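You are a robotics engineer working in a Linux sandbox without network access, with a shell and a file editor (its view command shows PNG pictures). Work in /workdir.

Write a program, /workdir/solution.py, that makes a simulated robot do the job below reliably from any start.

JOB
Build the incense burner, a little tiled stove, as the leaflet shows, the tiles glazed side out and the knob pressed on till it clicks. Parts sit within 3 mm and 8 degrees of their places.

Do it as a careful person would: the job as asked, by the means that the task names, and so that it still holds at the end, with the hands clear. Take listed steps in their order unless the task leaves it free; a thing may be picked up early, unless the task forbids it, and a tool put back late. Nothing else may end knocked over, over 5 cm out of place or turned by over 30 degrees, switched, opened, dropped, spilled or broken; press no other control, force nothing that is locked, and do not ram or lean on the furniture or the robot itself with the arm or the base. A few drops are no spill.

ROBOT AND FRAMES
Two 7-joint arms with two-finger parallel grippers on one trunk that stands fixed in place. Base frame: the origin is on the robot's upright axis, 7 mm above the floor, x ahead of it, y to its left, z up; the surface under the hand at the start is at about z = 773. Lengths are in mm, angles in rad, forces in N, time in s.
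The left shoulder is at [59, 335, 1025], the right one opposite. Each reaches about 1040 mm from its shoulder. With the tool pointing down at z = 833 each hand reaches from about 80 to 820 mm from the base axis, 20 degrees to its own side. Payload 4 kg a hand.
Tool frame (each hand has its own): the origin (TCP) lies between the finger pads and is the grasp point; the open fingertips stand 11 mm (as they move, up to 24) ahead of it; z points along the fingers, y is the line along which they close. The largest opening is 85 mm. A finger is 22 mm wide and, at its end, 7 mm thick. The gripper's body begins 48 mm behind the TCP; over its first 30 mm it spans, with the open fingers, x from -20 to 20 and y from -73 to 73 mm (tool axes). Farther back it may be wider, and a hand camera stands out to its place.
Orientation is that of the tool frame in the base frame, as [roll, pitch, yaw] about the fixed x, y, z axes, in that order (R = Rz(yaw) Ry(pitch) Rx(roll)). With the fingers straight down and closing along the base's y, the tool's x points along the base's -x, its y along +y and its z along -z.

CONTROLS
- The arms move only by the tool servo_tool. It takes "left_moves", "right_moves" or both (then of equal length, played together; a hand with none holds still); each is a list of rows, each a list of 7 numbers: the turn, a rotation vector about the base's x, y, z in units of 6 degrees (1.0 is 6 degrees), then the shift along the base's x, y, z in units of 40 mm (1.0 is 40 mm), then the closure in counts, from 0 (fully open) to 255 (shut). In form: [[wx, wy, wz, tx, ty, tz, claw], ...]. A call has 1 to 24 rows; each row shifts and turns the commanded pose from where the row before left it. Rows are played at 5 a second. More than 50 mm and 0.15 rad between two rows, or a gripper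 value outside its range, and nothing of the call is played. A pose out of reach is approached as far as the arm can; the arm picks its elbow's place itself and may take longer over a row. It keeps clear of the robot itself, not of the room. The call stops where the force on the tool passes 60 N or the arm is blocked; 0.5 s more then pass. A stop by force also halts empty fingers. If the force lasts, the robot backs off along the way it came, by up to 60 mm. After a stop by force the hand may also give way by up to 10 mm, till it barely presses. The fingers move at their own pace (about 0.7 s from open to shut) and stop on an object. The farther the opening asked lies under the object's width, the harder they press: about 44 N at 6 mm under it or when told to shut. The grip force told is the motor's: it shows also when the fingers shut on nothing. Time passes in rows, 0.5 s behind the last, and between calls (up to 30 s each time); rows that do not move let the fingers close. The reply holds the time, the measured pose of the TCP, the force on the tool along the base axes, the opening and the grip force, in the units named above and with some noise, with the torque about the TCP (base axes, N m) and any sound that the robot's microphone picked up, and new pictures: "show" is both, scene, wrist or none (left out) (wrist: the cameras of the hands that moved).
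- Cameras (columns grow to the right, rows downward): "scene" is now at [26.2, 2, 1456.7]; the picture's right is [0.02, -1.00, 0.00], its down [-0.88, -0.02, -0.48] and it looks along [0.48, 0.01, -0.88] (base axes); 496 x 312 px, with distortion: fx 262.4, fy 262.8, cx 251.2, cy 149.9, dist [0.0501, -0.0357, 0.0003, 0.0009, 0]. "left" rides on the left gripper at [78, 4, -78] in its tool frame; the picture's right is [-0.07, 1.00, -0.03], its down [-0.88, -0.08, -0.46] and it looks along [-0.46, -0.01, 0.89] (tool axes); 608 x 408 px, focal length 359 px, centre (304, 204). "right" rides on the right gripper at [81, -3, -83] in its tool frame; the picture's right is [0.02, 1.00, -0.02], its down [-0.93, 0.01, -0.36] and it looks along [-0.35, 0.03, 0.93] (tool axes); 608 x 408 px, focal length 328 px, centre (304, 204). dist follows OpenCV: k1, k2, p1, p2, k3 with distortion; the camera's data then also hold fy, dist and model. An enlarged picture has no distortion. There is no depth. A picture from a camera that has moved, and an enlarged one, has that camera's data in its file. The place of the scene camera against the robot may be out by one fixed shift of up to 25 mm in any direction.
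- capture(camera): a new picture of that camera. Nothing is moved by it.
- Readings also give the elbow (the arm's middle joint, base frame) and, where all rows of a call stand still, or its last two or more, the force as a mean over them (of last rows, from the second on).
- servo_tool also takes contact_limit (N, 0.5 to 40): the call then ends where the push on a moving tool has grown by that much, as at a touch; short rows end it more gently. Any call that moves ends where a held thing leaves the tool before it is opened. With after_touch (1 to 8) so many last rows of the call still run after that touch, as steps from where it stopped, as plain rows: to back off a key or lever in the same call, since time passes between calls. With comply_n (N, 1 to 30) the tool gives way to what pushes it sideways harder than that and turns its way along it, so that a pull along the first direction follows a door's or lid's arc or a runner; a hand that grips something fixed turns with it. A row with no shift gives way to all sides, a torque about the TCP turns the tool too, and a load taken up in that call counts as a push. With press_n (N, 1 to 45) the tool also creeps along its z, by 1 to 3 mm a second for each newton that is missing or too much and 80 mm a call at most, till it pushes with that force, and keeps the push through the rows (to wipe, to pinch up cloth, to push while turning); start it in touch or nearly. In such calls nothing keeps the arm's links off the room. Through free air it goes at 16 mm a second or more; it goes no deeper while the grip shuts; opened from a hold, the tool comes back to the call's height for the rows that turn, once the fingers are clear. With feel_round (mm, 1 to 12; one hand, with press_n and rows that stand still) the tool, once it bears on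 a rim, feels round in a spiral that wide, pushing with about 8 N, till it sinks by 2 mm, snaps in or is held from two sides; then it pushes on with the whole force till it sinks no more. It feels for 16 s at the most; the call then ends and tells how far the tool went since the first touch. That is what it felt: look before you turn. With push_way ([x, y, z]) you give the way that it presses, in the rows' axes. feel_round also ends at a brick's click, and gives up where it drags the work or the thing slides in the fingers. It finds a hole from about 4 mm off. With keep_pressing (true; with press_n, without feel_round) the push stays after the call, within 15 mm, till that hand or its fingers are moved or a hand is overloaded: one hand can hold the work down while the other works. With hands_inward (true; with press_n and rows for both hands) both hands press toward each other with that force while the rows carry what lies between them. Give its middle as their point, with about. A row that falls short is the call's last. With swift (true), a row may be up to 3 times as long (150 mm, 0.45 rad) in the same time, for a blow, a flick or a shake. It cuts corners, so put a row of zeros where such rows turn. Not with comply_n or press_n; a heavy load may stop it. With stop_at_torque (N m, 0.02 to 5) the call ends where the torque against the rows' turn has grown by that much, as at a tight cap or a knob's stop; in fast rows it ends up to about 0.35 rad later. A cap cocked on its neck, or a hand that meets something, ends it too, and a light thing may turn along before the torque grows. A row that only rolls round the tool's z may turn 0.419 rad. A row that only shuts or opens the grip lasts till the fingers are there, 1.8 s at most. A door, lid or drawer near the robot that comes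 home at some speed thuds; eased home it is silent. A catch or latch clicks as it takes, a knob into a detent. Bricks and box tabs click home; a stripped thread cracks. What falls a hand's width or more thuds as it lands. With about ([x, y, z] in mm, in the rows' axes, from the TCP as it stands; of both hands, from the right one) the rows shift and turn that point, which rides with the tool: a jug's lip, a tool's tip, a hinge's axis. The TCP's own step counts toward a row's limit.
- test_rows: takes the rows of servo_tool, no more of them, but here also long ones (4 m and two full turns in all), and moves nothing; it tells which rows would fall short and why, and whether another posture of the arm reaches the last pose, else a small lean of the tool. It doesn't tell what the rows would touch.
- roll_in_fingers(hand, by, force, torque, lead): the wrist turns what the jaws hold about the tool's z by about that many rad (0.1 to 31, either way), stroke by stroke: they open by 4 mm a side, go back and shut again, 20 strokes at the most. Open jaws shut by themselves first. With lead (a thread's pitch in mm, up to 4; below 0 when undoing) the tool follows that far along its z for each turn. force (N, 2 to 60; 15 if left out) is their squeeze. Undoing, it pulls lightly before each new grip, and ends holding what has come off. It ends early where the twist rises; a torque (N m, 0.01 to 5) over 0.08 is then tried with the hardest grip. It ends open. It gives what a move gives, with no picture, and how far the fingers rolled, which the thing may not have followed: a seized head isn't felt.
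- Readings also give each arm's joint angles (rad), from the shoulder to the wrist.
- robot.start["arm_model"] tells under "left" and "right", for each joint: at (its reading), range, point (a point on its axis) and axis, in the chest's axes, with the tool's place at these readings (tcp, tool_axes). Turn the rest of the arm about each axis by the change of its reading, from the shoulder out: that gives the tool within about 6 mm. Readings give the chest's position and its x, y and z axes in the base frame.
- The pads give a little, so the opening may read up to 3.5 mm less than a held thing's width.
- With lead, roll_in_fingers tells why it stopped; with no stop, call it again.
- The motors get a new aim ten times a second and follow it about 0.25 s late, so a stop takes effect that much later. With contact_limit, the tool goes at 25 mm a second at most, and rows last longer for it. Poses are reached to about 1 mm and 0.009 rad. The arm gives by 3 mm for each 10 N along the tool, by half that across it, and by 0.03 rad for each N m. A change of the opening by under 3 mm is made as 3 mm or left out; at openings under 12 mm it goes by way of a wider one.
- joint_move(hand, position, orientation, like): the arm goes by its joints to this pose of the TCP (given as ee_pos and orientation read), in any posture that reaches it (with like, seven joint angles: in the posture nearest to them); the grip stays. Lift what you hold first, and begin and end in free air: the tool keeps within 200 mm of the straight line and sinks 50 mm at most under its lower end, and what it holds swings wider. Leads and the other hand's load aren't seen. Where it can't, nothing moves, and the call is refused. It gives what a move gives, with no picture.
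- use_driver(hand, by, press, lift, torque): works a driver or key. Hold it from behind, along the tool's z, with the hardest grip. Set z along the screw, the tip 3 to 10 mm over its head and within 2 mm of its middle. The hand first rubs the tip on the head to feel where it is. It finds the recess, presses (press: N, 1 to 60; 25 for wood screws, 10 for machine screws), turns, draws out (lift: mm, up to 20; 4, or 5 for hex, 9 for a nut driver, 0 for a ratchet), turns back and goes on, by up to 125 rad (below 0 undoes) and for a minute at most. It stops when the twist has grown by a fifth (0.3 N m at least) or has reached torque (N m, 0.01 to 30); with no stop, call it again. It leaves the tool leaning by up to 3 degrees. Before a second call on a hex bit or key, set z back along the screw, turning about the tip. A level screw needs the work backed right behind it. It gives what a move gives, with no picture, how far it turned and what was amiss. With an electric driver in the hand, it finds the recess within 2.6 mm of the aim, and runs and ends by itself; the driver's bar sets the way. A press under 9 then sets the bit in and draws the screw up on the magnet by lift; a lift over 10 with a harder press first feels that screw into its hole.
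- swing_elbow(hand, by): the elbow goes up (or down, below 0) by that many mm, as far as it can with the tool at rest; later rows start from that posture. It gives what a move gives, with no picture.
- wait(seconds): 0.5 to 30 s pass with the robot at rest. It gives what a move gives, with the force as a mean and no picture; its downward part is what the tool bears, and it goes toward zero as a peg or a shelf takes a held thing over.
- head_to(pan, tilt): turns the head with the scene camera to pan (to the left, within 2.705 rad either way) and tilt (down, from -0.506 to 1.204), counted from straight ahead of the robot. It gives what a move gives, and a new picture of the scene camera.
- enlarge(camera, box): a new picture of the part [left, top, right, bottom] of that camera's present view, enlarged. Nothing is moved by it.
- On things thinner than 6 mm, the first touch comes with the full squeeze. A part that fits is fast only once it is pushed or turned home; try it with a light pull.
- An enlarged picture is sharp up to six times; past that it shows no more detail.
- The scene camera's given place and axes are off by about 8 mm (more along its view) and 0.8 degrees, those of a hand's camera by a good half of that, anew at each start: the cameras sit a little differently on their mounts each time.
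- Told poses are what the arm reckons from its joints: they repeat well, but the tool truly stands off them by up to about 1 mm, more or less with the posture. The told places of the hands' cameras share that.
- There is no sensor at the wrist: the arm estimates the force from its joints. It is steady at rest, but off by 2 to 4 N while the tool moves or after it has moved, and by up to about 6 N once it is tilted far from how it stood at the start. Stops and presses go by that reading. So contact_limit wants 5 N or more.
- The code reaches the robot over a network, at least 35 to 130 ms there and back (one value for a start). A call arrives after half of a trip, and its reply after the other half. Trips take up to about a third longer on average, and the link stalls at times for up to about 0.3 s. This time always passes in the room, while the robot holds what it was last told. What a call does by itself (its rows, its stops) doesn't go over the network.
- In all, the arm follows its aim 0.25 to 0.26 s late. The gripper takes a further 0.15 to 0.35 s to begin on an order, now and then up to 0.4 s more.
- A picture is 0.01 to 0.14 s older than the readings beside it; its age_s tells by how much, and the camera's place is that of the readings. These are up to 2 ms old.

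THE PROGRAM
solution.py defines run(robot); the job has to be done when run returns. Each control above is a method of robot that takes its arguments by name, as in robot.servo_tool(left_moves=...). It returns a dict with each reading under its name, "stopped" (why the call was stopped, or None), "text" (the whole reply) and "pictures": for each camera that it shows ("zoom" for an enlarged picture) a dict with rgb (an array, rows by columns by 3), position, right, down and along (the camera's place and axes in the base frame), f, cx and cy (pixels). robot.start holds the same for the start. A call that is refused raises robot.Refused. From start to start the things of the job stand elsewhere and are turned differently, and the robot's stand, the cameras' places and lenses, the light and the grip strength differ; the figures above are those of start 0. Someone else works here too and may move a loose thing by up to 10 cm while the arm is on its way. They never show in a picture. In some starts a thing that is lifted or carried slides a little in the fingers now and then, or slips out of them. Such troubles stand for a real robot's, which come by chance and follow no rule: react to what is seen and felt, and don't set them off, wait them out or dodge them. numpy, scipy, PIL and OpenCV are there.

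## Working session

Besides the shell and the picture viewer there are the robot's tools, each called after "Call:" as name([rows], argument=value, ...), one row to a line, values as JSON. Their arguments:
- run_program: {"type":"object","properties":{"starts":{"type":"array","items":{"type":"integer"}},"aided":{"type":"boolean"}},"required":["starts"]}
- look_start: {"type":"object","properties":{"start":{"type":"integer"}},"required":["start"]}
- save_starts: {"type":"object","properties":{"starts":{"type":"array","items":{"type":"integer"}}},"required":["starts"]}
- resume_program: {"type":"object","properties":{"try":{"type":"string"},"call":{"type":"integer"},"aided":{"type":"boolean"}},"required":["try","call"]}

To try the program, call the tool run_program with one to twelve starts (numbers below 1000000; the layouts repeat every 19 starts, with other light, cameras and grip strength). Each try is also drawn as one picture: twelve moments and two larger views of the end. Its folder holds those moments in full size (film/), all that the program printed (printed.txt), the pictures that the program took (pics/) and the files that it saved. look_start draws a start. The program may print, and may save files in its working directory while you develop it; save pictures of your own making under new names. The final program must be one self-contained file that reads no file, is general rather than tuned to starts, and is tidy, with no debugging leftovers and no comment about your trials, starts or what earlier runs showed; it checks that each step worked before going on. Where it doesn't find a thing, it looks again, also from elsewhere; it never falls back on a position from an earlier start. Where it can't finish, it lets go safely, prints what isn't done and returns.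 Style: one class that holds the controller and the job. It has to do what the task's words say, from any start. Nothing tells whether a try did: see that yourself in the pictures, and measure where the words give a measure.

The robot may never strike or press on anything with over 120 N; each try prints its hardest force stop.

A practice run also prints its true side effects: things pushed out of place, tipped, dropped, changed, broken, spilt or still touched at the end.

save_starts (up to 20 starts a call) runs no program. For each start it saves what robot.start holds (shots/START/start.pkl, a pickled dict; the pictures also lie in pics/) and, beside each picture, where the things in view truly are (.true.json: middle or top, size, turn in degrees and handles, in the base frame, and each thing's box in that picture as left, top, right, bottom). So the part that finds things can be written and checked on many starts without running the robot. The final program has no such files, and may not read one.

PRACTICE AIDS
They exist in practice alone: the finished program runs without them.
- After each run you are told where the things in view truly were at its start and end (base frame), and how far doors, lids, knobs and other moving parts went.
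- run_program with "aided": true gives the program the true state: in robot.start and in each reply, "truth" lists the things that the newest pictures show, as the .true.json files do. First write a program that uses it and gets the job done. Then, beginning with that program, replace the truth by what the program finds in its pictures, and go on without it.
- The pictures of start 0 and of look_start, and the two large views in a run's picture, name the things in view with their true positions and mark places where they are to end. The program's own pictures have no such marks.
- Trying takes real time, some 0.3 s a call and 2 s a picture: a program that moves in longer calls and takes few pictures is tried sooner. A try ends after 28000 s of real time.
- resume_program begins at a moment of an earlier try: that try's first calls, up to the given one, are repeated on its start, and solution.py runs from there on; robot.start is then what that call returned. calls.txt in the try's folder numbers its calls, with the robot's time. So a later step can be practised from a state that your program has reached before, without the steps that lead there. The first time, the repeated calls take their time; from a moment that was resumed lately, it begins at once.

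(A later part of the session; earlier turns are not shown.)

```bash
cd /workdir && cat src/f_ctl.py && cat src/h_plan.py
```

```text
# ---------------------------------------------------------------- the robot at work

# The first look is aimed here, at the table in front of the robot.
AHEAD = np.array([460.0, 60.0, 785.0])
# How high a part is lifted, how far the tool may lean, and the steps in which it is tried around a round part.
LIFT, MOST_LEAN, SPIN_STEP = 60.0, 1.1, np.pi / 12
# The sideways offsets at which a part is offered to its seat, one after the other.
FEELING = [(0, 0), (0, 0), (0.9, 0), (-0.9, 0), (0, 1), (0, -1), (1.8, 0), (-1.8, 0), (0, 0)]
SIDES = (X, -X, Y, -Y, Z, -Z)


class StoveBuilder:
    """The controller of both arms, and the job.

    A step that does not work raises RuntimeError; the job then looks again and has another go.
    Of a hand, aim is the commanded pose; mount and grip are the poses of its camera and its load in the tool frame.
    """

    def __init__(self, robot):
        self.robot = robot
        self.readings = robot.start
        self.hands = []
        for name, side in (("left", 1), ("right", -1)):
            picture = robot.start["pictures"][name]
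            shoulder = np.add(robot.start["chest position"], robot.start["arm_model"][name]["point"][1])
            hand = Record(name=name, side=side, shoulder=shoulder, parked=False,
                          claw=0, load=None, grip=None, width=0.0, pads=np.zeros(3),
                          grey=None, focal=picture["f"], size=np.array(picture["rgb"].shape[1::-1]))
            hand.aim = self.tool(hand)
            hand.told_mount = hand.mount = inverse(hand.aim) @ self.camera_pose(picture)
            self.hands.append(hand)
        self.scale = 1.0
        self.shapes = {}
        self.things, self.missing, self.seats, self.failed_grasps = [], [], [], []
        self.frame = self.board = None
        self.stove_in_doubt = self.clicked = False
        self.brush = 0.0  # how far the fingers may brush other things aside to get at a part

    # ------------------------------------------------------------ readings and rows

    def tool(self, hand):
        angles = self.readings[hand.name + "_orientation"]
        return pose(self.readings[hand.name + "_ee_pos"], Rotation.from_euler("xyz", angles).as_matrix())

    def gap(self, hand):
        return self.readings[hand.name + "_finger_gap"]

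    def joints(self, hand):
        return np.array(self.readings[hand.name + "_joint angles"])

    def holds(self, hand, least, most=85):
        """Whether the fingers press on something, at an opening between these two."""
        return least < self.gap(hand) < most and self.readings[hand.name + "_grip_force"] > 5

    def mind_load(self, hand):
        """Notes it if the load has left the fingers."""
        if hand.load and not self.holds(hand, hand.width / 2):
            part, hand.load = hand.load, None
            self.lose(part, self.tool(hand)[:3, 3])
            raise RuntimeError(f"the {part.kind} slipped from the {hand.name} hand")

    def play(self, hand, path, gap=None, **options):
        """Sends a path as rows. Returns why it was stopped, or None."""
        if gap is not None:
            hand.claw = int(np.clip(round(255 * (1 - gap / 85)), 0, 255))
        hand.parked = False
        for first in range(0, len(path), 24):
            poses = [hand.aim] + path[first:first + 24]
            rows = [np.r_[rotvec(b @ inverse(a)) / np.radians(6), (b - a)[:3, 3] / 40].tolist() + [hand.claw]
                    for a, b in zip(poses, poses[1:])]
            self.readings = self.robot.servo_tool(**{hand.name + "_moves": rows}, **options)
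            self.clicked |= any(sound in str(self.readings.get("heard")) for sound in ("snap", "click"))
            tool, hand.aim = self.tool(hand), poses[-1]
            if self.readings["stopped"] or "press_n" in options:
                way = tool[:3, 2] if "press_n" in options else unit((poses[-1] - poses[0])[:3, 3])
                hand.aim = pose(way * (way @ (tool - hand.aim)[:3, 3])) @ hand.aim
            astray = norm((tool - hand.aim)[:3, 3]) > 6 or norm(rotvec(tool @ inverse(hand.aim))) > 0.05
            if astray:
                hand.aim = tool
            self.mind_load(hand)
            if self.readings["stopped"] or astray:
                return self.readings["stopped"] or "the arm fell short"
        return None

    def glide(self, hand, goal, step=42.0, **options):
        return self.play(hand, straight_path(hand.aim, goal, step=step), **options)

    def shift(self, hand, by, step=42.0, **options):
        return self.glide(hand, pose(by) @ hand.aim, step, **options)

    def settle(self, hand, goal, tolerance):
        """Goes gently to a near goal, with corrections down to the tolerance. Returns whether the way was free."""
        for share in (0.7, 0.6, 0.5):
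            tool = self.tool(hand)
            hand.aim = nudged(hand.aim, share * np.r_[(tool - hand.aim)[:3, 3], rotvec(tool @ inverse(hand.aim))])
            touched = self.glide(hand, goal, 10, contact_limit=8)
            error = (self.tool(hand) - goal)[:3, 3]
            if touched or norm(error) > 2.4 or norm(error * (1, 1, 0.6)) < tolerance:
                break
        return norm(error) <= 2.4

    def set_gap(self, hand, gap):
        self.play(hand, [hand.aim], gap)

    def rest(self, seconds=0.5):
        self.readings = self.robot.wait(seconds=seconds)

    # ------------------------------------------------------------ keeping clear of things

    def shape(self, kind):
        if kind not in self.shapes:
            spacing = {"board": 10, "leaflet": 60, "frame": 3, "cornice": 2.5, "cone": 1, "knob": 1}.get(kind, 1.5)
            self.shapes[kind] = make_shape(SOLIDS[kind], 1 if kind == "leaflet" else self.scale, spacing, 1.5 * spacing)
        return self.shapes[kind]

    def add_thing(self, kind, place):
        thing = Record(kind=kind, pose=place, built=kind == "frame", plate=np.zeros(2))
        self.things.append(thing)
        return thing

    def loose(self, *kinds):
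        return [thing for thing in self.things if thing.kind in kinds and not thing.built]

    def middle(self, thing):
        return apply(thing.pose, self.shape(thing.kind).middle)

    def beyond(self, points, inset=0.0):
        """How far points lie outside the board's outline, or outside one that is inset from it."""
        outside = abs(apply(inverse(self.board.pose), points)[..., :2]) - self.scale * BOARD_HALF + inset
        return norm(outside.clip(0), axis=-1)

    def others(self, *apart_from):
        return [thing for thing in self.things if not any(thing is other for other in apart_from)]

    def distances(self, points, apart_from=(), enough=30.0):
        """How far the points stay from the table and from each thing near them, up to enough."""
        found = [points[:, 2].min() - self.board.pose[2, 3] + BOARD_THICKNESS if self.board else enough]
        low, high = points.min(0), points.max(0)
        for thing in self.others(*apart_from):
            shape, middle = self.shape(thing.kind), self.middle(thing)
            if norm(middle - middle.clip(low, high)) < shape.radius + enough:
                local = apply(inverse(thing.pose), points)
                near = ((local > shape.low - enough) & (local < shape.high + enough)).all(1)
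                if near.any():
                    found.append(depths(shape, local[near]).min())
        return np.minimum(found, enough)

    def clearance(self, points, apart_from=()):
        return self.distances(points, apart_from).min()

    def outline(self, hand):
        """Points all over the hand and its load, in the tool frame."""
        points = hand_model(round(self.gap(hand))).points
        if hand.load:
            shape = self.shape(hand.load.kind)
            points = np.vstack([points, apply(hand.grip, np.vstack([shape.corners[::3], shape.skin[::6]]))])
        return points

    def reachable(self, hand, tool, margin=0.0):
        room, last_joint = posture(hand.shoulder, tool)
        return room > margin and abs(last_joint) < 2.95

    def can_follow(self, hand, path):
        """Whether the arm stays within its limits all along a path; a wrist that is bent backward is not foreseen."""
        room, last_joint = np.array([posture(hand.shoulder, tool) for tool in [hand.aim] + path]).T
        last_joint = np.unwrap(np.r_[-hand.side * self.joints(hand)[6], last_joint])[1:]
        may_turn = self.joints(hand)[5] < 0 or abs(last_joint).max() < max(3.1, abs(last_joint[0]) + 0.1)
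        return may_turn and room.min() > min(room[0], 0) - 4

    def route(self, hand, goal, gap=None):
        """The lowest clear path that goes up, across and down to the goal."""
        start, points = hand.aim, self.outline(hand)
        if gap is not None:
            points = np.vstack([points, hand_model(round(gap)).fingers.edge])

        def room(tool):
            return self.clearance(apply(tool, points), [hand.load])

        def clear(poses, needed):
            return all(room(b) > needed and room((a + b) / 2) > needed for a, b in zip(poses, poses[1:]))

        at_start, at_goal, lowest = room(start) - 2, max(room(goal) - 2, 1), min(start[2, 3], goal[2, 3])
        heights = lowest + np.r_[0:100:20, 100:301:40]
        for (across_room, shaft_room), bow, height in product(((18, 18), (8, 8), (18, 3)), (0, 90, -90), heights):
            corners = [pose(Z * max(height - tool[2, 3], 0)) @ tool for tool in (start, goal)]
            for extra_spin in (0, -2 * np.pi, 2 * np.pi):
                across = straight_path(*corners, extra_spin, step=42 if bow == 0 else 25)
                if bow and len(across) < 12:
                    continue
                across = [pose(X * bow * np.sin(np.pi * (k + 1) / len(across))) @ tool for k, tool in enumerate(across)]
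                up = straight_path(start, corners[0]) if height > start[2, 3] else []
                down = straight_path(corners[1], goal) if height > goal[2, 3] else []
                if (self.can_follow(hand, up + across + down) and clear(corners[:1] + across, across_room)
                        and clear([start] + up, min(shaft_room, at_start))
                        and clear(corners[1:] + down, min(shaft_room, at_goal))):
                    return up + across + down
        raise RuntimeError(f"no clear way for the {hand.name} hand")

    def travel(self, hand, goal, gap=None):
        """Takes the hand through free air to the goal, with the other hand out of its way."""
        for other in self.hands:
            if other is not hand and not other.parked:
                self.park(other)
        if self.wound_up(hand, 2.4 if hand.load else 1.5):
            self.park(hand)
        self.follow(hand, goal, gap)

    def follow(self, hand, goal, gap=None):
        stopped = self.play(hand, self.route(hand, goal, gap), gap)
        if stopped and not self.readings["stopped"]:
            stopped = self.play(hand, self.route(hand, goal, gap), gap)
        if stopped:
            raise RuntimeError(f"the {hand.name} hand did not arrive: {stopped}")

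    def wound_up(self, hand, limit):
        return max(abs(self.joints(hand)[[2, 4]])) > limit or self.joints(hand)[5] < 0

    def park(self, hand):
        """Takes the hand out to its own side, and there unwinds the arm if it needs it and there is a way."""
        place = pose(hand.shoulder + (330, 200 * hand.side, 30), tool_axes(1.3 * hand.side))
        self.follow(hand, place)
        if self.wound_up(hand, 1.2):
            position, angles = place[:3, 3].tolist(), Rotation.from_matrix(place[:3, :3]).as_euler("xyz").tolist()
            with suppress(self.robot.Refused):
                self.readings = self.robot.joint_move(hand=hand.name, position=position, orientation=angles,
                                                      like=[-0.55 * hand.side, 0.2, 0, 1.6, 0, 1.3, 2.4])
            hand.aim = self.tool(hand)
        hand.parked = True

    # ------------------------------------------------------------ taking pictures

    @staticmethod
    def camera_pose(picture):
        axes = np.c_[picture["right"], picture["down"], picture["along"]]
        return pose(picture["position"], Rotation.from_matrix(axes).as_matrix())

    def enlarged(self, hand, low, high):
        window = np.r_[low, high].round().astype(int).tolist()
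        return self.robot.enlarge(camera=hand.name, box=window)["pictures"]["zoom"]

    def as_view(self, hand, picture, rgb):
        return Record(hand=hand, rgb=rgb, focal=picture["f"], centre=np.array([picture["cx"], picture["cy"]]) - 0.5,
                      tool=self.camera_pose(picture) @ inverse(hand.told_mount), gap=self.gap(hand), colours=None,
                      tone=toned(rgb, rgb.shape != picture["rgb"].shape))

    def wide_view(self, hand, fine=False):
        """All that the hand's camera sees; a fine view is pieced together from four enlargements."""
        count = 2 if fine else 1
        part = hand.size / count
        pieces = [[self.enlarged(hand, part * (i, j), part * (i + 1, j + 1)) for i in range(count)]
                  for j in range(count)]
        return self.as_view(hand, pieces[0][0], np.vstack([np.hstack([p["rgb"] for p in row]) for row in pieces]))

    def close_view(self, hand, points, margin=10.0):
        """An enlargement that shows these points, and margin mm around them."""
        seen = apply(inverse(self.tool(hand) @ hand.mount), points)
        where = pixels(Record(focal=hand.focal, centre=hand.size / 2), seen)
        extent = np.ptp(where, axis=0) + 2 * margin * hand.focal / max(seen[:, 2].mean(), 50)
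        half = hand.size / 2 * np.clip((extent / hand.size).max(), 0.2, 1)
        middle = np.clip((where.min(0) + where.max(0)) / 2, half, hand.size - half)
        picture = self.enlarged(hand, middle - half, middle + half)
        return self.as_view(hand, picture, picture["rgb"])

    def face(self, hand, target, distance, spin, pitch=0.0, roll=0.0):
        """Points the hand's camera at the target, as nearly with this attitude as the arm can."""
        sight = unit(hand.mount[:3, :3] @ (0, -0.12, 1))
        points = self.outline(hand)
        tips = 0, -0.15, 0.15, -0.3, 0.3, -0.5, 0.5
        changes = product((0, -0.4, 0.4, -0.9, 0.9), tips, tips, (0, -0.15, 0.2, 0.5))
        for a, b, c, farther in sorted(changes, key=lambda change: norm(np.multiply(change, (0.5, 1, 1, 1.5)))):
            axes = tool_axes(spin + a, pitch + b, roll + c)
            tool = pose(target - axes @ (hand.mount[:3, 3] + sight * distance * (1 + farther)), axes)
            if self.reachable(hand, tool, 20) and self.clearance(apply(tool, points), [hand.load]) > 25:
                self.travel(hand, tool, None if hand.load else 85)
                self.rest()
                return
        raise RuntimeError(f"the {hand.name} hand finds no place to look from")

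    # ------------------------------------------------------------ choosing how to move a part

    def levelled(self, kind, place, slack=2.0):
        """The pose without any barely measurable tilt, or gap to the board or table.

        A tipped round part is also spun till its y is level.
        """
        shape, axes = self.shape(kind), place[:3, :3]
        up = max(np.vstack([axes.T, -axes.T]), key=lambda axis: axis[2])
        if norm(up[:2]) * shape.radius < slack:
            axes = shortest_turn(up, Z) @ axes
        if kind not in PERIODS and norm(axes[:2, 2]) > 0.01:
            axes = axes @ rot(Z * heading(-axes[2]))
        place = pose(apply(place, shape.middle), axes) @ pose(-shape.middle)
        height = self.corners(kind, place)[:, 2].min() - self.board.pose[2, 3]
        gap = min(height, height + self.scale * BOARD_THICKNESS, key=abs)
        return pose(-Z * gap * (abs(gap) < 3.5)) @ place

    def grasps(self, kind):
        """The ways to hold a part, as tool poses in its own frame, the best liked first."""
        grasps, flips = [], (0, np.pi) if PERIODS.get(kind) == 2 * np.pi else (0,)
        for closing, width, point, inset, pitches, cost in HOLDS[kind]:
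            for flip, pitch in product(flips, np.unique(np.outer((-1, 1), pitches))):
                axes, span = rot(closing) @ tool_axes(flip, pitch), width * self.scale
                local = pose(self.scale * np.array(point) + axes[:, 2] * (inset * self.scale - fingertip(span)), axes)
                x, _, z = apply(inverse(local), self.shape(kind).skin).T
                if ((abs(x) < 9) & (z < fingertip(span) - 2)).any():
                    grasps.append(Record(local=local, width=span, spin_step=SPIN_STEP,
                                         cost=cost + 3 * min(abs(pitch), 0.42)))
        return sorted(grasps, key=lambda grasp: grasp.cost)

    def strain(self, hand, tool, lift, most_lean):
        """A cost for leaning, most of all off the board, and for nearing the arm's limits up to lift mm higher."""
        lean = np.arccos(np.clip(-tool[2, 2], -1, 1))
        if lean > most_lean:
            return np.inf
        rooms, last_joints = np.array([posture(hand.shoulder, pose(Z * up) @ tool) for up in (0, lift)]).T
        if rooms.min() < 0 or abs(last_joints).max() > 2.85:
            return np.inf
        overhang = max(0, self.beyond(apply(tool, -100 * Z)) - self.beyond(tool[:3, 3]))
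        cramp = ramp(rooms.min(), 25, 0) + ramp(abs(last_joints).max(), 2.2, 2.85)
        return 2 * lean ** 2 + overhang / 25 + 2 * cramp

    def distrust(self, tool):
        """A cost for tool poses like those at which a grasp has failed."""
        return sum(8 * np.exp(-(norm((tool - failed)[:3, 3]) / 5) ** 2
                              - (norm(np.cross(tool[:3, 1:3].T, failed[:3, 1:3].T)) / 0.4) ** 2)
                   for failed in self.failed_grasps)

    def stance(self, hand, part, place, grasp, lift, most_lean, budget=np.inf, slack=0.0, approach=()):
        """The best tool pose and finger opening for this grasp on a part at this place, if any is within the budget.

        The hand also has to be free and in reach when it is drawn back by each length of the approach.
        """
        spins = np.arange(0, 2 * np.pi - 0.1, PERIODS.get(part.kind, grasp.spin_step))
        places = [place @ turn(Z * spin) for spin in spins]
        strains = [self.strain(hand, spun @ grasp.local, lift, most_lean) for spun in places]
        best = None
        for strain, spun in sorted(zip(strains, places), key=lambda pair: pair[0]):
            if strain >= budget:
                break
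            tool = spun @ grasp.local
            if not all(self.reachable(hand, tool @ pose(-back * Z)) for back in approach):
                continue
            strain += 3 * abs(tool[2, 1]) + (self.distrust(tool) if approach else 0)
            for margin, cost in ((6, strain), (4, strain + 0.5), (2.5, strain + 1.5)):
                gap = round(grasp.width + 2 * margin)
                points = apply(tool, hand_model(gap).points) + 1.5 * Z  # a light touch from above does no harm
                if cost < budget:
                    rooms = self.distances(points, [part], 8 - slack) + slack
                    cost += (4 / rooms - 0.5).sum() if rooms.min() > 0.3 else np.inf
                if cost < budget and all(self.clearance(points - back * tool[:3, 2], [part]) > 4 - 2 * slack
                                         for back in approach):
                    best, budget = Record(cost=cost, place=spun, tool=tool, gap=gap), cost
        return best

    def endings(self, part, seats, dislike=10.0, most_cost=30.0):
        """For each grasp and hand that can put the part in one of the seats: the best such seat, and the cost."""
        for grasp, hand in product(self.grasps(part.kind), self.hands):
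            best, budget = None, most_cost
            for seat in seats if grasp.cost < dislike else ():
                place = self.seat_pose(seat)
                if end := self.stance(hand, part, place, grasp, seat.depth + 30, seat.lean, budget - seat.cost):
                    best = Record(hand=hand, grasp=grasp, seat=seat, cost=grasp.cost + seat.cost + end.cost)
                    budget = seat.cost + end.cost - 0.3
            if best:
                yield best

    def plan(self, parts, endings, lying=None, budget=45.0):
        """The cheapest way to take one of the parts to one of the endings, or None.

        With lying, the part is taken to lie there instead of where it is. With a choice of parts
        the hand farther from the seat goes first, to leave the other one's for where it cannot reach.
        """
        best = None
        for ending in endings:
            hand, seat = ending.hand, ending.seat
            if ending.grasp.cost + seat.cost / 2 >= budget:
                break
            cost = ending.cost + 0.3 * (len(parts) > 1 and hand is self.nearer_hand(self.seat_pose(seat)[:3, 3]))
            for part in parts if cost < budget else ():
                place = self.levelled(part.kind, part.pose if lying is None else lying)
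                if start := self.stance(hand, part, place, ending.grasp, LIFT, MOST_LEAN, budget - cost,
                                        self.brush if lying is None else 0, (LIFT / 2, LIFT)):
                    budget = cost + start.cost
                    best = Record(hand=hand, part=part, grasp=ending.grasp, start=start, seat=seat, cost=budget)
        return best

    def seat_pose(self, seat):
        return self.base_of(seat).pose @ seat.local

    def base_of(self, seat):
        return next(thing for thing in self.things if thing.kind == seat.base)

    @staticmethod
    def spot_at(local):
        """A place on the board as a seat."""
        return Record(name="free spot", base="board", local=local, depth=0.0, enough=12, lean=MOST_LEAN, cost=0.0)

    def spots(self, part, near, up=Z, room=15):
        """Free places on the board where a part can be stood with this side up; the nearest first."""
        shape = self.shape(part.kind)
        steps = np.linspace(-1, 1, 19) * (shape.radius + room)
        disc = lattice(steps, steps, 6).reshape(-1, 3)
        disc = disc[norm(disc[:, :2], axis=1) <= steps[-1]]
        xs, ys = (np.arange(-half, half, 28) for half in self.scale * BOARD_HALF - shape.radius - 15)
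        points = lattice(xs, ys).reshape(-1, 3)
        for point in sorted(points, key=lambda point: norm(apply(self.board.pose, point) - near) - point[0] / 2):
            if self.clearance(apply(self.board.pose, point + disc), [part]) > 5:
                for yaw in np.arange(0, PERIODS.get(part.kind, 1) if up[2] == 1 else 2 * np.pi, np.pi / 2):
                    local = pose(point - Z * (shape.corners @ up).min(), rot(Z * yaw) @ shortest_turn(up, Z))
                    yield self.spot_at(local)

    def stopovers(self, part, endings, up, room, budget=18.0):
        """Free spots from which the part, put down with this side up, can be taken on to one of the endings."""
        found, near = [], (self.middle(part) + self.frame.pose[:3, 3]) / 2
        for number, spot in enumerate(islice(self.spots(part, near, up, room), 100)):
            if onward := self.plan([part], endings, self.seat_pose(spot), budget):
                spot.cost = onward.cost + 0.03 * number
                found.append(spot)
            if len(found) == 12:
                break
        return sorted(found, key=lambda spot: spot.cost)

    def detour(self, parts, seat):
        """A plan that stands a part where it can be taken to its seat, or else lays it where it can be stood up.

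        A part that lies upside down in a tight place is first taken to where it can be laid on its side.
        """
        for part in sorted(parts, key=lambda part: -part.pose[2, 2]):
            standing = list(self.endings(part, self.stopovers(part, list(self.endings(part, [seat])), Z, 15)))
            plan = self.plan([part], standing)
            for up in SIDES[:4 if part.kind in PERIODS else 1]:
                if not plan or plan.cost > 13:
                    lying = self.endings(part, self.stopovers(part, standing, up, 35), np.inf)
                    plan = self.plan([part], lying, budget=plan.cost if plan else 80) or plan
            if not plan and part.pose[2, 2] < -0.5:
                lying = list(self.endings(part, self.stopovers(part, standing, X, 35)))
                upturned = self.endings(part, self.stopovers(part, lying, -Z, 35, 35), np.inf, 50)
                plan = self.plan([part], upturned, budget=80)
            if plan:
                return plan
        self.brush = 2.5
        self.lose(parts[0], self.middle(parts[0]))
        raise RuntimeError(f"no hand can take the {parts[0].kind} as it lies")
```

```bash
cd /workdir && cat src/b_models.py && cat dev_tail.py && cat t65.py && cat t60.py && cat sub.py lg.sh mk.sh
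```

```text
# ---------------------------------------------------------------- the kit, at scale 1
# Each part's origin is the middle of its foot. The stove's front and a tile's glaze face -y.

BASE_TOP, POST_TOP, POST_PITCH, STOVE_Y = 16.0, 99.2, 54.75, 8.8
TILE_HEIGHT, CORNICE_PLUG, CORNICE_TOP = 41.2, 7.7, 16.2
VENT_COUNT, VENT_RADIUS, VENT_HEIGHT = 6, 27.0, 25.0
BOARD_HALF, BOARD_THICKNESS = np.array([131.1, 448.8]), 9.3


def frame_solids():
    solids = [box((-103.75, 103.75), (-55.7, 55.7), (0, BASE_TOP), WHITE),
              box((-51.7, -3), (-51.8, -27.5), (BASE_TOP - 1, BASE_TOP + 0.3), DARK)]
    for i, j in product((-1, 1), repeat=2):
        solids.append(box((i * 74.6, i * 95.4), (STOVE_Y + j * 17.8, STOVE_Y + j * 25.2),
                          (BASE_TOP - 1, BASE_TOP + 0.07), GREY))
    a, b = 4.6, 7.7
    middle = [((-a, a), (-b, b)), ((-b, b), (a, b)), ((-b, b), (-b, -a))]
    corner = [((-a, b), (-a, b)), ((a, b), (-b, b)), ((-b, b), (a, b)), ((-b, -a), (-b, -a))]
    for i, j in product((-1, 0, 1), (-1, 1)):
        for xs, ys in corner if i else middle:
            solids.append(box(i * POST_PITCH + (i or 1) * np.array(xs), STOVE_Y + j * (POST_PITCH / 2 + np.array(ys)),
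                              (BASE_TOP, POST_TOP), GREEN))
    return solids


def board_solids():
    """The work board with its racks; the origin is on its top, and x points to the leaflet."""
    deep, wide = BOARD_HALF
    solids = [box((-deep, deep), (-wide, wide), (-BOARD_THICKNESS, -0.1), TAN),
              box((4.9 - deep, deep - 4.9), (4.9 - wide, wide - 4.9), (-1, 0), GREY)]
    for x, end, rail in product((-24.5, -93.0), (-1, 1), (-1, 1)):
        solids.append(box((x + rail * 4.9, x + rail * 11.4), (end * 127.3, end * 318.6), (0, 10.7), TAN))
    return solids


def leaflet_solids():
    """The room that the leaflet and its stand may take behind the board."""
    return [(np.array([(x, y, z) for y in (-236, 176) for x, z in ((139, -9), (255, 275), (330, 275), (330, -9))],
                      float), WHITE)]


TILE = [rounded((-22.4, 22.4), (-0.6, 3.6), (0, TILE_HEIGHT), 1.0, TAN),
        rounded((-22.4, 22.4), (-3.6, -0.6), (0, TILE_HEIGHT), 1.0, GREEN)]
BENCH_LEGS = [box((-9.5, 9.5), (end * 18.6, end * 24.35), (0, 21.9), TAN) for end in (-1, 1)]
SOLIDS = {
    "frame": frame_solids(),
    "board": board_solids(),
    "leaflet": leaflet_solids(),
    "tile": TILE,
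    "door": TILE + [box((-15.7, 15.7), (-4.2, -3.6), (5.5, 33.5), DARK),
                    box((-13.5, -4.5), (-5.4, -4.2), (18, 21.5), BRASS)],
    "bench": [rounded((-11.5, 11.5), (-29.9, 29.9), (27.6, 33.1), 1.9, RED),
              rounded((-11.6, 11.6), (-30.3, 30.3), (21.9, 27.6), 1.0, TAN)] + BENCH_LEGS,
    "cornice": [rounded((-67.3, 67.3), (-40, 40), (CORNICE_PLUG, CORNICE_TOP), 2.8, GREEN),
                rounded((-49.8, 49.8), (-18.3, 18.3), (0, CORNICE_PLUG + 2), 1.8, TAN),
                lathe([(22.1, CORNICE_TOP), (22.1, 24.3)], WHITE),
                lathe([(18.4, 23), (18.4, 24.37)], GREEN)],
    "dish": [lathe([(16.75, 0), (17.5, 0.75), (17.5, 16.85), (16.75, 17.6)], BRASS),
             lathe([(8.7, 17.75), (8.7, 17.85)], BRASS, 24)],
    "cone": [lathe([(6.7, 0), (6.7, 12.8), (1.5, 23.4)], BROWN, 24)],
    "dome": [lathe([(27.5, 0), (27.4, 22), (25.7, 32), (21.4, 40), (15, 45.5), (5, 48.5)], WHITE),
             lathe([(2.9, 48), (2.9, 55.5), (1.9, 57)], BRASS, 16)],
    "knob": [lathe([(7.8, 0), (7.8, 8.3)], GREEN, 24),
             lathe([(6.7, 8.3), (7.95, 12.6), (6.6, 17), (2.8, 21.2)], GREEN, 24)],
}
KIT = {"cornice": 1, "dome": 1, "bench": 2, "dish": 1, "tile": 12, "cone": 1, "knob": 1}
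# The turn about z after which a part looks the same; round parts have none.
PERIODS = {"tile": 2 * np.pi, "door": 2 * np.pi, "bench": np.pi, "cornice": np.pi}
# The parts that have play in their seats.
LOOSE_FITTING = ("cornice", "dish", "cone", "dome")
# How parts may swing between the pads, in the tool's axes.
SWINGS = {"bench": np.outer((-0.2, -0.1, 0.1, 0.2), Y), "cornice": np.outer(np.arange(-0.15, 0.16, 0.02), Z)}
# How a part may stand, and how it may lie after a fall: its upward direction and the colour it shows.
RESTS = {"tile": [(Z, GREEN)], "door": [(Z, GREEN)], "cornice": [(Z, GREEN)],
         "bench": [(Z, RED), (unit(Z + 0.2 * Y), RED)], "dish": [(Z, BRASS), (unit(Z + 0.5 * X), BRASS)],
         "cone": [(Z, BROWN), (X, BROWN)], "dome": [(Z, WHITE), (unit(Z + 0.25 * X), WHITE)],
         "knob": [(X, GREEN), (Z, GREEN)]}
FALLS = {"tile": [(-Y, GREEN), (Y, TAN), (X, GREEN)], "door": [(-Y, DARK), (Y, TAN), (X, GREEN), (-X, GREEN)],
         "cornice": [(unit(Z + 0.2 * X), GREEN), (unit(Z + 0.3 * Y), GREEN)],
         "bench": [(X, RED), (Y, RED), (-Z, TAN)], "dish": [(X, BRASS), (-Z, BRASS)],
         "cone": [(unit(X + Z), BROWN)], "dome": [(unit(X - dip * Z), WHITE) for dip in (0, 0.4, 1)], "knob": []}
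# Half a finger pad's outline: how far each corner is from its middle line, and behind its tip.
PAD_OUTLINE = ((11, 37.5), (11, 3.5), (9.5, 1.3), (7.3, 0))
# The ways to hold a part: the turn that takes its y to the fingers' closing line, its width there, the point
# between the pads, how far the fingertips reach past that point, the tool's pitches, and how much less it is liked.
BY_X, BY_Y, BY_Z = Z * np.pi / 2, Z * 0, X * np.pi / 2
SLIGHT, STEEP, SQUARE = (0, 0.14, 0.28, 0.42), (0.55, 0.7, 0.8, 0.9, 1.05), (1.3, 1.57, 1.85)
TILE_HOLDS = [(BY_Y, 8, (x, 0, 34), inset, SLIGHT[:3], 0.1 * abs(x) + cost)
              for x in (-4, 0, 4) for inset, cost in ((10.5, 0), (7.5, 0.8), (5.5, 1.5))]
TILE_HOLDS += [(BY_Y, 8, (x, 0, 33), 8, STEEP + SLIGHT[3:], 4) for x in (-13, 0, 13)]
TILE_HOLDS += [(BY_X, 44.8, (0, y, 22), 0, STEEP + SLIGHT[:1] + SQUARE[1:2], 4) for y in (-5.5, -4.5, -2, 2, 4.5, 5.5)]
TILE_HOLDS += [(closing, width, (0, y, 20.6) + aside * along, 0, pitches, 8 + 0.2 * abs(aside))
               for closing, width, along, pitches in ((BY_X, 44.8, Z, SQUARE[1:2]), (BY_Z, TILE_HEIGHT, X, (0, np.pi)))
               for y in (-2, 2) for aside in (-14, -7, 0, 7, 14)]


def lying_holds(kind, radius):
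    """Holds on a small round part that lies on its side, all as deep as the board allows.

    The first are aslant, to stand it up. The others are for tight places: off its middle, end to end, or askew.
    """
    def corner(lean):
        return max(x * np.sin(lean) - back * np.cos(lean) for x, back in PAD_OUTLINE)

    holds = []
    for pitch in STEEP:
        inset = (radius - 0.7 - corner(np.pi / 2 - pitch)) / np.sin(pitch)
        holds.append((BY_Y, 2 * radius, (0, 0, 0.5 + inset * np.cos(pitch) + corner(pitch)), inset, [pitch], 2))
    for (angle, cost), aside in product(((0, 2), (90, 4), (30, 7), (-30, 7), (60, 7), (-60, 7)), (-8, -4.5, 0, 4.5, 8)):
        closing = X * np.radians(angle)
        across = np.vstack([points for points, _ in SOLIDS[kind]]) @ rot(closing) @ Y
        width = np.ptp(across)
        point = rot(closing) @ (0, across.min() + width / 2, 9 * np.cos(closing[0]) + aside)
        for pitches, spare, extra in (([1.57], 1, 0), ([1.25, 1.9], 3.5, 16), ([0.9, 2.25], 5, 20)):
            holds.append((closing, width, point, radius - spare, pitches, cost + extra + 0.04 * aside ** 2))
    return holds


HOLDS = {"tile": TILE_HOLDS, "door": TILE_HOLDS,
         "bench": [(BY_Y, 60.6, (0, 0, 26), 9, SLIGHT, 0), (BY_X, 23.2, (0, 0, 26), 7, SLIGHT, 0.8),
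                   (BY_Y, 60.6, (0, 0, 24), 3, STEEP + SQUARE + (2.2, 2.36, 2.5, np.pi), 3),
                   (BY_X, 23.2, (0, 0, 26), 7, STEEP + SQUARE, 3), (BY_Y, 5.75, (0, 21.5, 8), 5, (1.57, np.pi), 8)],
         "cornice": [(Z * k * np.pi / 5, 43, (0, 0, 21), 4.3 - 8 * pitch, [pitch], 5 * pitch)
                     for k in range(5) for pitch in SLIGHT[:3]],  # by two of its collar's ten flats
         "dish": [(BY_Y, 35, (0, 0, 14), 5.5, SLIGHT, 0), (BY_Y, 35, (0, 0, 14), 3, SLIGHT, 4),
                  (BY_Y, 35, (0, 0, 10), 2, STEEP + SQUARE + (2.36, np.pi), 3)],
         "dome": [(BY_Y, 55, (0, 0, 17), 8, SLIGHT, 0), (BY_Y, 55, (0, 0, 17), 4, SLIGHT, 1.5),
                  (BY_Y, 55, (0, 0, 18), 7, STEEP + SQUARE, 3)],
         "cone": [(BY_Y, 13.4, (x, 0, 10), inset, SLIGHT, 0.3 * abs(x) + cost)
                  for x in (-5, 0, 5) for inset, cost in ((4, 0), (2, 5))] + lying_holds("cone", 6.7),
         "knob": [(BY_Y, 15.7, (0, 0, 9), 5.5, SLIGHT[:2], 0)] + lying_holds("knob", 7.85)}


def seat_list():
    """The leaflet's steps: name, kind, what it sits on, place and yaw there, and the depth of its way in."""
    half, end = POST_PITCH / 2, POST_PITCH
    bays = [("front left", -half, -half, 0), ("front right", half, -half, 0), ("right", end, 0, 1),
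            ("back right", half, half, 2), ("back left", -half, half, 2), ("left", -end, 0, 3)]
    seats = [(f"{name} bench", "bench", "frame", (x, STOVE_Y, BASE_TOP - 5.2), 0, 5.2)
             for name, x in (("left", -85), ("right", 85))]
    for row, z in (("lower", BASE_TOP), ("upper", BASE_TOP + TILE_HEIGHT)):
        for name, x, y, quarters in bays:
            kind = "door" if (row, name) == ("lower", "front left") else "tile"
            place = x, STOVE_Y + y, z
            seats.append((f"{row} {name} {kind}", kind, "frame", place, quarters * np.pi / 2, POST_TOP - z))
    return seats + [("cornice", "cornice", "frame", (0, STOVE_Y, POST_TOP - CORNICE_PLUG), 0, CORNICE_PLUG),
                    ("dish", "dish", "cornice", (0, 0, CORNICE_TOP), 0, 8.1),
                    ("cone", "cone", "dish", (0, 0, 11.3), 0, 6.3),
                    ("dome", "dome", "cornice", (0, 0, CORNICE_TOP), 0, 33.0),
                    ("knob", "knob", "dome", (0, 0, 48.5), 0, 8.5)]


# ---------------------------------------------------------------- the hand, in its tool frame

def fingertip(gap):
    """How far the fingertips stand ahead of the TCP at this opening."""
    return 11 + np.sqrt(57.15 ** 2 - (gap / 2 - 5) ** 2) - np.sqrt(57.15 ** 2 - 37.5 ** 2)


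def pad_solids(gap):
    tip = fingertip(gap)
    outline = [(side * x, tip - back) for side in (-1, 1) for x, back in PAD_OUTLINE]
    return [(np.array([(x, side * (gap / 2 + y), z) for x, z in outline for y in (0, 6.5)]), DARK) for side in (-1, 1)]


def finger_solids(gap):
    tip, inner = fingertip(gap), gap / 2
    links = [(7.5, [(inner + y, tip - back) for y in (6, 12.8) for back in (4.5, 38)]),
             (14.5, [(inner, tip - 37.5), (inner + 14, tip - 37.5), (inner + 33, tip - 44), (inner + 33, tip - 58),
                     (inner, tip - 58)]),
             (15.0, [(inner + 20, tip - 50), (inner + 33, tip - 48), (68, tip - 88), (68, tip - 106), (30, -100)]),
             (15.0, [(inner, tip - 44), (inner + 12, tip - 44), (19, -82), (7, -82)]),
             (19.5, [(0.62 * inner + y, tip - 63) for y in (2, 15)] + [(19, -82), (7, -82)])]
    return pad_solids(gap) + [(np.array([(x, side * y, z) for y, z in outline for x in (-half, half)]), DARK)
                              for half, outline in links for side in (-1, 1)]


# The pads' bright side faces, which the camera sees, with the fingers fully open.
PAD_FACES = [box((11.75, 11.85), (side * 43.67, side * 48.73), (-27.4, 6.4), GREY) for side in (-1, 1)]
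BODY_SOLIDS = [(np.array([(x, s * y, z) for x in (-20, 20) for s in (-1, 1)
                          for y, z in ((22, -48), (43, -82), (43, -98))], float), DARK),
               lathe([(22, -88), (39, -98), (47, -150), (50, -350)], DARK, 12),
               box((-60, -30), (-20, 20), (-125, -78), DARK),
               box((56, 112), (-28, 28), (-122, -62), DARK),
               box((30, 90), (-52, 52), (-170, -108), DARK)]


@cache
def hand_model(gap):
    """The fingers as a shape, and points all over the hand, at an opening in whole mm."""
    fingers = make_shape(finger_solids(gap), spacing=6, skin_spacing=9)
    body = make_shape(BODY_SOLIDS, spacing=14, skin_spacing=16)
    return Record(fingers=fingers, points=np.vstack([fingers.corners, fingers.edge, fingers.skin,
                                                     body.corners, body.edge[body.flatness < 0.6], body.skin]))

import pickle,time,traceback,copy
Setback=RuntimeError
LOG=open('log.txt','w')
def say(*a): print(*a,file=LOG,flush=True)
np.set_printoptions(precision=2,suppress=True,linewidth=220)
class Counting:
    def __init__(s,r): s.r=r; s.n=0; s.start=r.start; s.Refused=r.Refused
    def __getattr__(s,k):
        f=getattr(s.r,k)
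        def g(**a):
            s.n+=1
            return f(**a)
        return g
def brief(a):
    if isinstance(a,np.ndarray) and a.shape==(4,4): return f'{a[:3,3]} z{a[:3,2]} y{np.degrees(heading(a[:3,0])):.1f}'
    if isinstance(a,Record):
        d=vars(a)
        if 'grasp' in d: return f'<plan {a.hand.name} {brief(a.part)} to {a.seat.name} cost {a.cost:.1f} w{a.grasp.width:.1f} gap{a.start.gap} {brief(a.grasp.local)}>'
        if 'quality' in d: return f"<fit {a.kind} q{a.quality:.2f} s{a.share:.2f} c{a.colour:.2f} n{a.count:.0f} v{a.values} {brief(a.pose)}>"
        return '<'+' '.join(str(d[k]) for k in ('name','kind') if k in d)+(' '+brief(d['pose']) if 'pose' in d else '')+'>'
    if isinstance(a,(list,tuple)): return '['+', '.join(brief(x) for x in a[:14])+']'
    if isinstance(a,float): return f'{a:.2f}'
    return str(a)[:200]
class Dev(StoveBuilder):
    tag=''; nv=0; depth=0
    def as_view(self,hand,picture,rgb):
        v=super().as_view(hand,picture,rgb)
        d={k:x for k,x in vars(v).items() if k not in('tone','hand','rgb')}
        d.update(jpg=cv2.imencode('.jpg',rgb[:,:,::-1],[cv2.IMWRITE_JPEG_QUALITY,97,cv2.IMWRITE_JPEG_SAMPLING_FACTOR,cv2.IMWRITE_JPEG_SAMPLING_FACTOR_444])[1],hand=hand.name,tag=self.tag,mount=hand.mount,state=self.state(),n=self.nv)
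        with open('views.pkl','ab') as f: pickle.dump(d,f)
        say(' '*self.depth,'view',self.nv,self.tag); self.nv+=1
        return v
    def state(self):
        return pickle.dumps({k:({a:b for a,b in v.items() if a not in('pictures','truth')} if k=='readings' else v) for k,v in vars(self).items() if k not in('robot','shapes','depth','tag','nv')})
    def play(self,hand,path,gap=None,**o):
        try: r=super().play(hand,path,gap,**o)
        finally:
            T=self.tool(hand); s=self.readings; h=hand.name
            extra={k:v for k,v in s.items() if not k.startswith(('left','right','chest','head')) and k not in('text','pictures','time_s','truth') and v is not None}
            say(' '*self.depth,'.',h[0],f'#{self.robot.n}',len(path),path[-1][:3,3],'err',(T-path[-1])[:3,3],'F',s[h+'_contact_force'],'gap',s[h+'_finger_gap'],s[h+'_grip_force'],'q',np.array(s[h+'_joint angles']).round(1),'t',s['time_s'],o or '',extra or '')
        return r
def traced(name,quiet=False):
    f=getattr(StoveBuilder,name)
    def g(self,*a,**k):
        old=self.tag
        if name in('measure','improve') and old in('search','improve','measure_level') or name=='correct_height' and old=='sight_load': return f(self,*a,**k)
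        if name in SAVE:
            with open('states.pkl','ab') as o: pickle.dump((self.robot.n,self.state()),o)
        if not quiet and name!='measure_level': say(' '*self.depth+name,f'#{self.robot.n}',*[brief(x) for x in a])
        self.depth+=1; self.tag=name; t=time.process_time()
        try: r=f(self,*a,**k)
        except Setback as e:
            say(' '*self.depth+'!!',name,e); raise
        finally: self.depth-=1; self.tag=old
        if r is not None: say(' '*self.depth+'=',name,brief(r),'%.1fs'%(time.process_time()-t))
        return r
    setattr(Dev,name,g)
SAVE=['fill']
for n in 'spot_frame calibrate survey seek_door find_again find_stove lose fill pick put recover detour sight_load correct_height set_down press_knob centre vent_angle inspect measure_level'.split():
    if hasattr(StoveBuilder,n): traced(n)
for n in 'search measure improve'.split():
    if hasattr(StoveBuilder,n): traced(n,True)
def run(robot):
    b=Dev(Counting(robot))
    pickle.dump({k:v for k,v in robot.start.items()},open('start.pkl','wb'))
    try:
        b.build()
        if all(s.part for s in b.seats):
            V=[]
            for h in b.hands: V+=b.look_around(h,b.middle(b.frame)+40*Z,330); b.park(h)
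            F=StoveBuilder.measure(b,'frame',b.frame.pose,V,[b.frame]); b.move_stove(F.pose); o=''
            for t in b.things:
                if t.kind in('cornice','dome','knob','bench'):
                    f=StoveBuilder.measure(b,t.kind,t.pose,V,[t],(2,2,2,.01,.01,.05)); o+=f" {t.kind[:3]}{((inverse(F.pose)@f.pose)[:3,3]-b.scale*STOVE_Y*Y).round(1)}"
            say('FINAL %.3f'%b.scale,o)
    except Exception: say(traceback.format_exc()); print('CRASH',traceback.format_exc()[-300:])
    with open('states.pkl','ab') as o: pickle.dump((b.robot.n,b.state()),o)
from off import *
np.set_printoptions(precision=1,suppress=True,linewidth=250)
SOLIDS['plinth']=frame_solids()[:2]
for run in sys.argv[1:]:
    d='runs/'+run; R=[r for r in records(d+'/views.pkl') if r['tag']=='centre']; F0=None; print('==',run)
    for r in R:
        b=builder(d,r['state']); v=asview(b,r); V=[v]
        if F0 is None: F0=b.frame.pose; shapes=b.shapes
        b.shapes=shapes
        ax=lambda f: apply(inverse(F0)@f.pose,b.scale*STOVE_Y*Y*(f.kind!='cornice'))[:2]-(0,b.scale*STOVE_Y)
        c=[t for t in b.things if t.kind=='cornice'][0]
        cf=b.measure_level(c,c.pose,V); c.pose=cf.pose
        P=pose((c.pose[:3,3]-apply(b.frame.pose,b.scale*STOVE_Y*Y))*(1,1,0))@b.frame.pose
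        A=b.measure('plinth',P,V,spread=(1.3,1.3,.03,.004,.004,.005))
        B=b.measure('plinth',P,V,spread=(1.3,1.3,.03,.004,.004,.005),reaches=(3.5,3,2,1.5,1,.7))
        print(r['n'],r['hand'][0],'cor',ax(cf),*['| %s %.2f %d'%(ax(f),f.share,f.count) for f in (A,B)],A.deviation[:2],'rel',ax(cf)-ax(A))
import re,sys
import numpy as np
np.set_printoptions(precision=1,suppress=True,linewidth=200)
def vec(s): return np.array([float(x) for x in s.replace(',',' ').split()])
for d in sys.argv[1:]:
    L=open(f'runs/{d}/log.txt').read().split('\n')
    i=[k for k,l in enumerate(L) if re.match(rf' *put #\d+ <\w+> <cornice',l)][0]; print('==',d); F=None; o=[]; last=None
    sc=float([l for l in L if l.startswith('FINAL')][0].split()[1])
    for l in L[i:]:
        m=re.match(r' *(put #\d+ <\w+> <\w+|centre|inspect|pick)',l)
        if m:
            if m.group(1)!='pick': o.append('\n '+re.sub(r'#\d+ ','',m.group(1)))
            last=None
        m=re.search(r'<fit (\w+) q\S+ s(\S+) c\S+ n(\S+) .*\] (\[[^\]]*\]) z\[.*y(\S+)>',l)
        if not m: continue
        p=vec(m.group(4)[1:-1]); k=m.group(1)
        if k=='frame':
            y=np.radians(float(m.group(5))); B=np.array([[np.cos(y),np.sin(y),0],[-np.sin(y),np.cos(y),0],[0,0,1]]); p=p+sc*8.8*B[1]
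            if F is None: F,A=p,B
        q=(A@(p-F))[:2]
        if np.hypot(*q)<8:
            if last==(k,'level' in l): o.pop()
            o.append(f"{k[:4]}{'' if 'level' in l else '*'}{q}"); last=(k,'level' in l)
    print(' '.join(o)); print([l for l in L if l.startswith('FINAL')][0])
def sub(p,a,b):
    s=open(p).read(); assert s.count(a)>=1,(p,a); open(p,'w').write(s.replace(a,b))
# lg.sh run from to : compact log lines
sed -n "$2,$3p" runs/$1/log.txt | sed -E "s/ q \[[^]]*\]//; s/\[ +/[/g; s/([^ ]) +/\1 /g; s/\{'contact_limit': /L/; s/the commanded pose is now the measured one//; s/\{'stopped': '?(stopped)?//" | cut -c1-${4:-190}
cat src/*.py dev_tail.py exp.py > solution.py; python -m py_compile solution.py
```

```bash
cd /workdir && cat off.py && ls runs && cat t54.py && cat vw.py
```

```text
from devlib import *
import time,sys
exec(''.join(open(f).read() for f in sorted(glob.glob('/workdir/src/*.py'))))
Setback=RuntimeError
KIND={'model bench':'bench','stove tile':'tile','fire door tile':'tile','stove cornice':'cornice','incense dish':'dish','incense cone':'cone','stove dome':'dome','dome knob':'knob'}
def setup(s,tags=['survey']):
    c=pickle.load(open('tmp/cal.pkl','rb'))[s]; d=f'runs/009_start{s}'
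    b=StoveBuilder(Record(start=pickle.load(open(d+'/start.pkl','rb'))))
    for h in b.hands: h.mount=c[h.name]
    V,_=loadviews(d,tags,{h.name:h for h in b.hands}); b.scale=c['scale']
    b.frame=b.add_thing('frame',c['F']); b.board=b.add_thing('board',c['B2']); b.add_thing('leaflet',c['B2'])
    return b,V
def show(b,kind,P,V,n=2,size=200,apart=()):
    sh=b.shape(kind); m=apply(P,sh.middle); R=[]
    for v in V:
        sc=b.screens(v,m,sh.radius,apart); k=len(visible_edges(v,sh,camera_from_base(v)@P,sc))
        if k>5: R.append((k,v,sc))
    R.sort(key=lambda r:-r[0])
    return [draw(v,[(sh,camera_from_base(v)@P,sc)],2,crop=size) for k,v,sc in R[:n]]
def records(f):
    R=[]
    with open(f,'rb') as o:
        while True:
            try: R.append(pickle.load(o))
            except EOFError: return R
def builder(d,state=None,cls=None):
    b=(cls or StoveBuilder)(Record(start=pickle.load(open(d+'/start.pkl','rb'))))
    vars(b).update(pickle.loads(state or records(d+'/states.pkl')[-1][1]))
    for h in b.hands:
        if not hasattr(h,'pads'): h.pads=np.zeros(3)
    for s in b.seats:
        if not hasattr(s,'part'): s.part=None
    return b
def asview(b,r):
    v=Record(**r); v.hand=[h for h in b.hands if h.name==r['hand']][0]; v.rgb=cv2.imdecode(r['jpg'],1)[:,:,::-1].copy()
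    v.tone=toned(v.rgb,len(v.rgb)>500); v.colours=None; return v
def at_view(d,n):
    r=[r for r in records(d+'/views.pkl') if r['n']==n][0]; b=builder(d,r['state']); return b,asview(b,r)
002_start1
003_start0
004_start0
005_start0
006_start0
006_start1
006_start2
006_start3
006_start4
006_start5
006_start6
006_start7
006_start8
007_start0
008_start8
009_start0
009_start1
009_start2
009_start3
009_start4
009_start5
009_start6
009_start7
009_start8
010_start3
011_start0
011_start1
011_start2
011_start3
011_start4
011_start5
011_start6
011_start7
011_start8
012_start0
012_start4
013_start0
013_start1
013_start2
013_start3
013_start4
013_start5
013_start6
013_start7
013_start8
015_start20
015_start21
015_start24
015_start25
015_start26
015_start27
016_start19
016_start22
016_start23
016_start45
016_start46
017_start38
017_start41
017_start42
017_start64
017_start65
018_start39
018_start40
018_start43
018_start44
018_start57
018_start61
019_start58
019_start60
019_start62
019_start63
019_start83
019_start84
020_start59
020_start60
020_start63
020_start76
020_start83
020_start84
021_start77
021_start78
021_start79
021_start80
021_start81
021_start82
022_start103
022_start25
022_start80
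022_start83
022_start95
022_start97
023_start103
024_start103
025_start103
026_start103
026_start80
026_start83
026_start96
026_start98
026_start99
import glob,re,collections
R=collections.defaultdict(list)
for f in sorted(glob.glob('runs/01[3-9]_*/log.txt')+glob.glob('runs/02*_*/log.txt')):
    L=open(f).read().split('\n'); cur=None
    for l in L:
        m=re.match(r' *put #\d+ <(\w+)> <(.*)>',l)
        if m: cur=[f.split('/')[1],m.group(2),[]]; R[m.group(2).split()[-1]].append(cur); continue
        if re.match(r' *(pick|fill|recover)',l): cur=None
        if cur and "'contact_limit': 7" in l:
            e=re.search(r'err \[([^\]]*)\]',l).group(1).split()
            cur[2].append(round(float(e[2])-10,1))
for k,v in R.items():
    print(k,len(v),'first',sorted(c[2][0] for c in v if c[2]) if k not in('tile','spot') else '')
    for c in v:
        if len(c[2])>1: print('    ',c)
from off import *
# vw.py run n n n : views with the believed models drawn
def pic(d,r,k=1.0):
    b=builder(d,r['state']); v=asview(b,r); items=[]
    for t in b.things:
        if t.kind=='leaflet': continue
        P=v.tool@v.hand.grip if t is v.hand.load else t.pose; sh=b.shape(t.kind)
        items.append((sh,camera_from_base(v)@P,b.screens(v,apply(P,sh.middle),sh.radius,[t])))
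    im=draw(v,items,k*608/v.rgb.shape[1]); cv2.putText(im,f"{r['n']} {r['tag']}",(3,14),0,.5,(0,255,255)); return im
if __name__=='__main__':
    ims=[]
    for a in sys.argv[1:]:
        if '_' in a: d='runs/'+a; R={r['n']:r for r in records(d+'/views.pkl')}
        else: ims.append(pic(d,R[int(a)]))
    mont(ims,'tmp/a.png',3 if len(ims)!=4 else 2)
```

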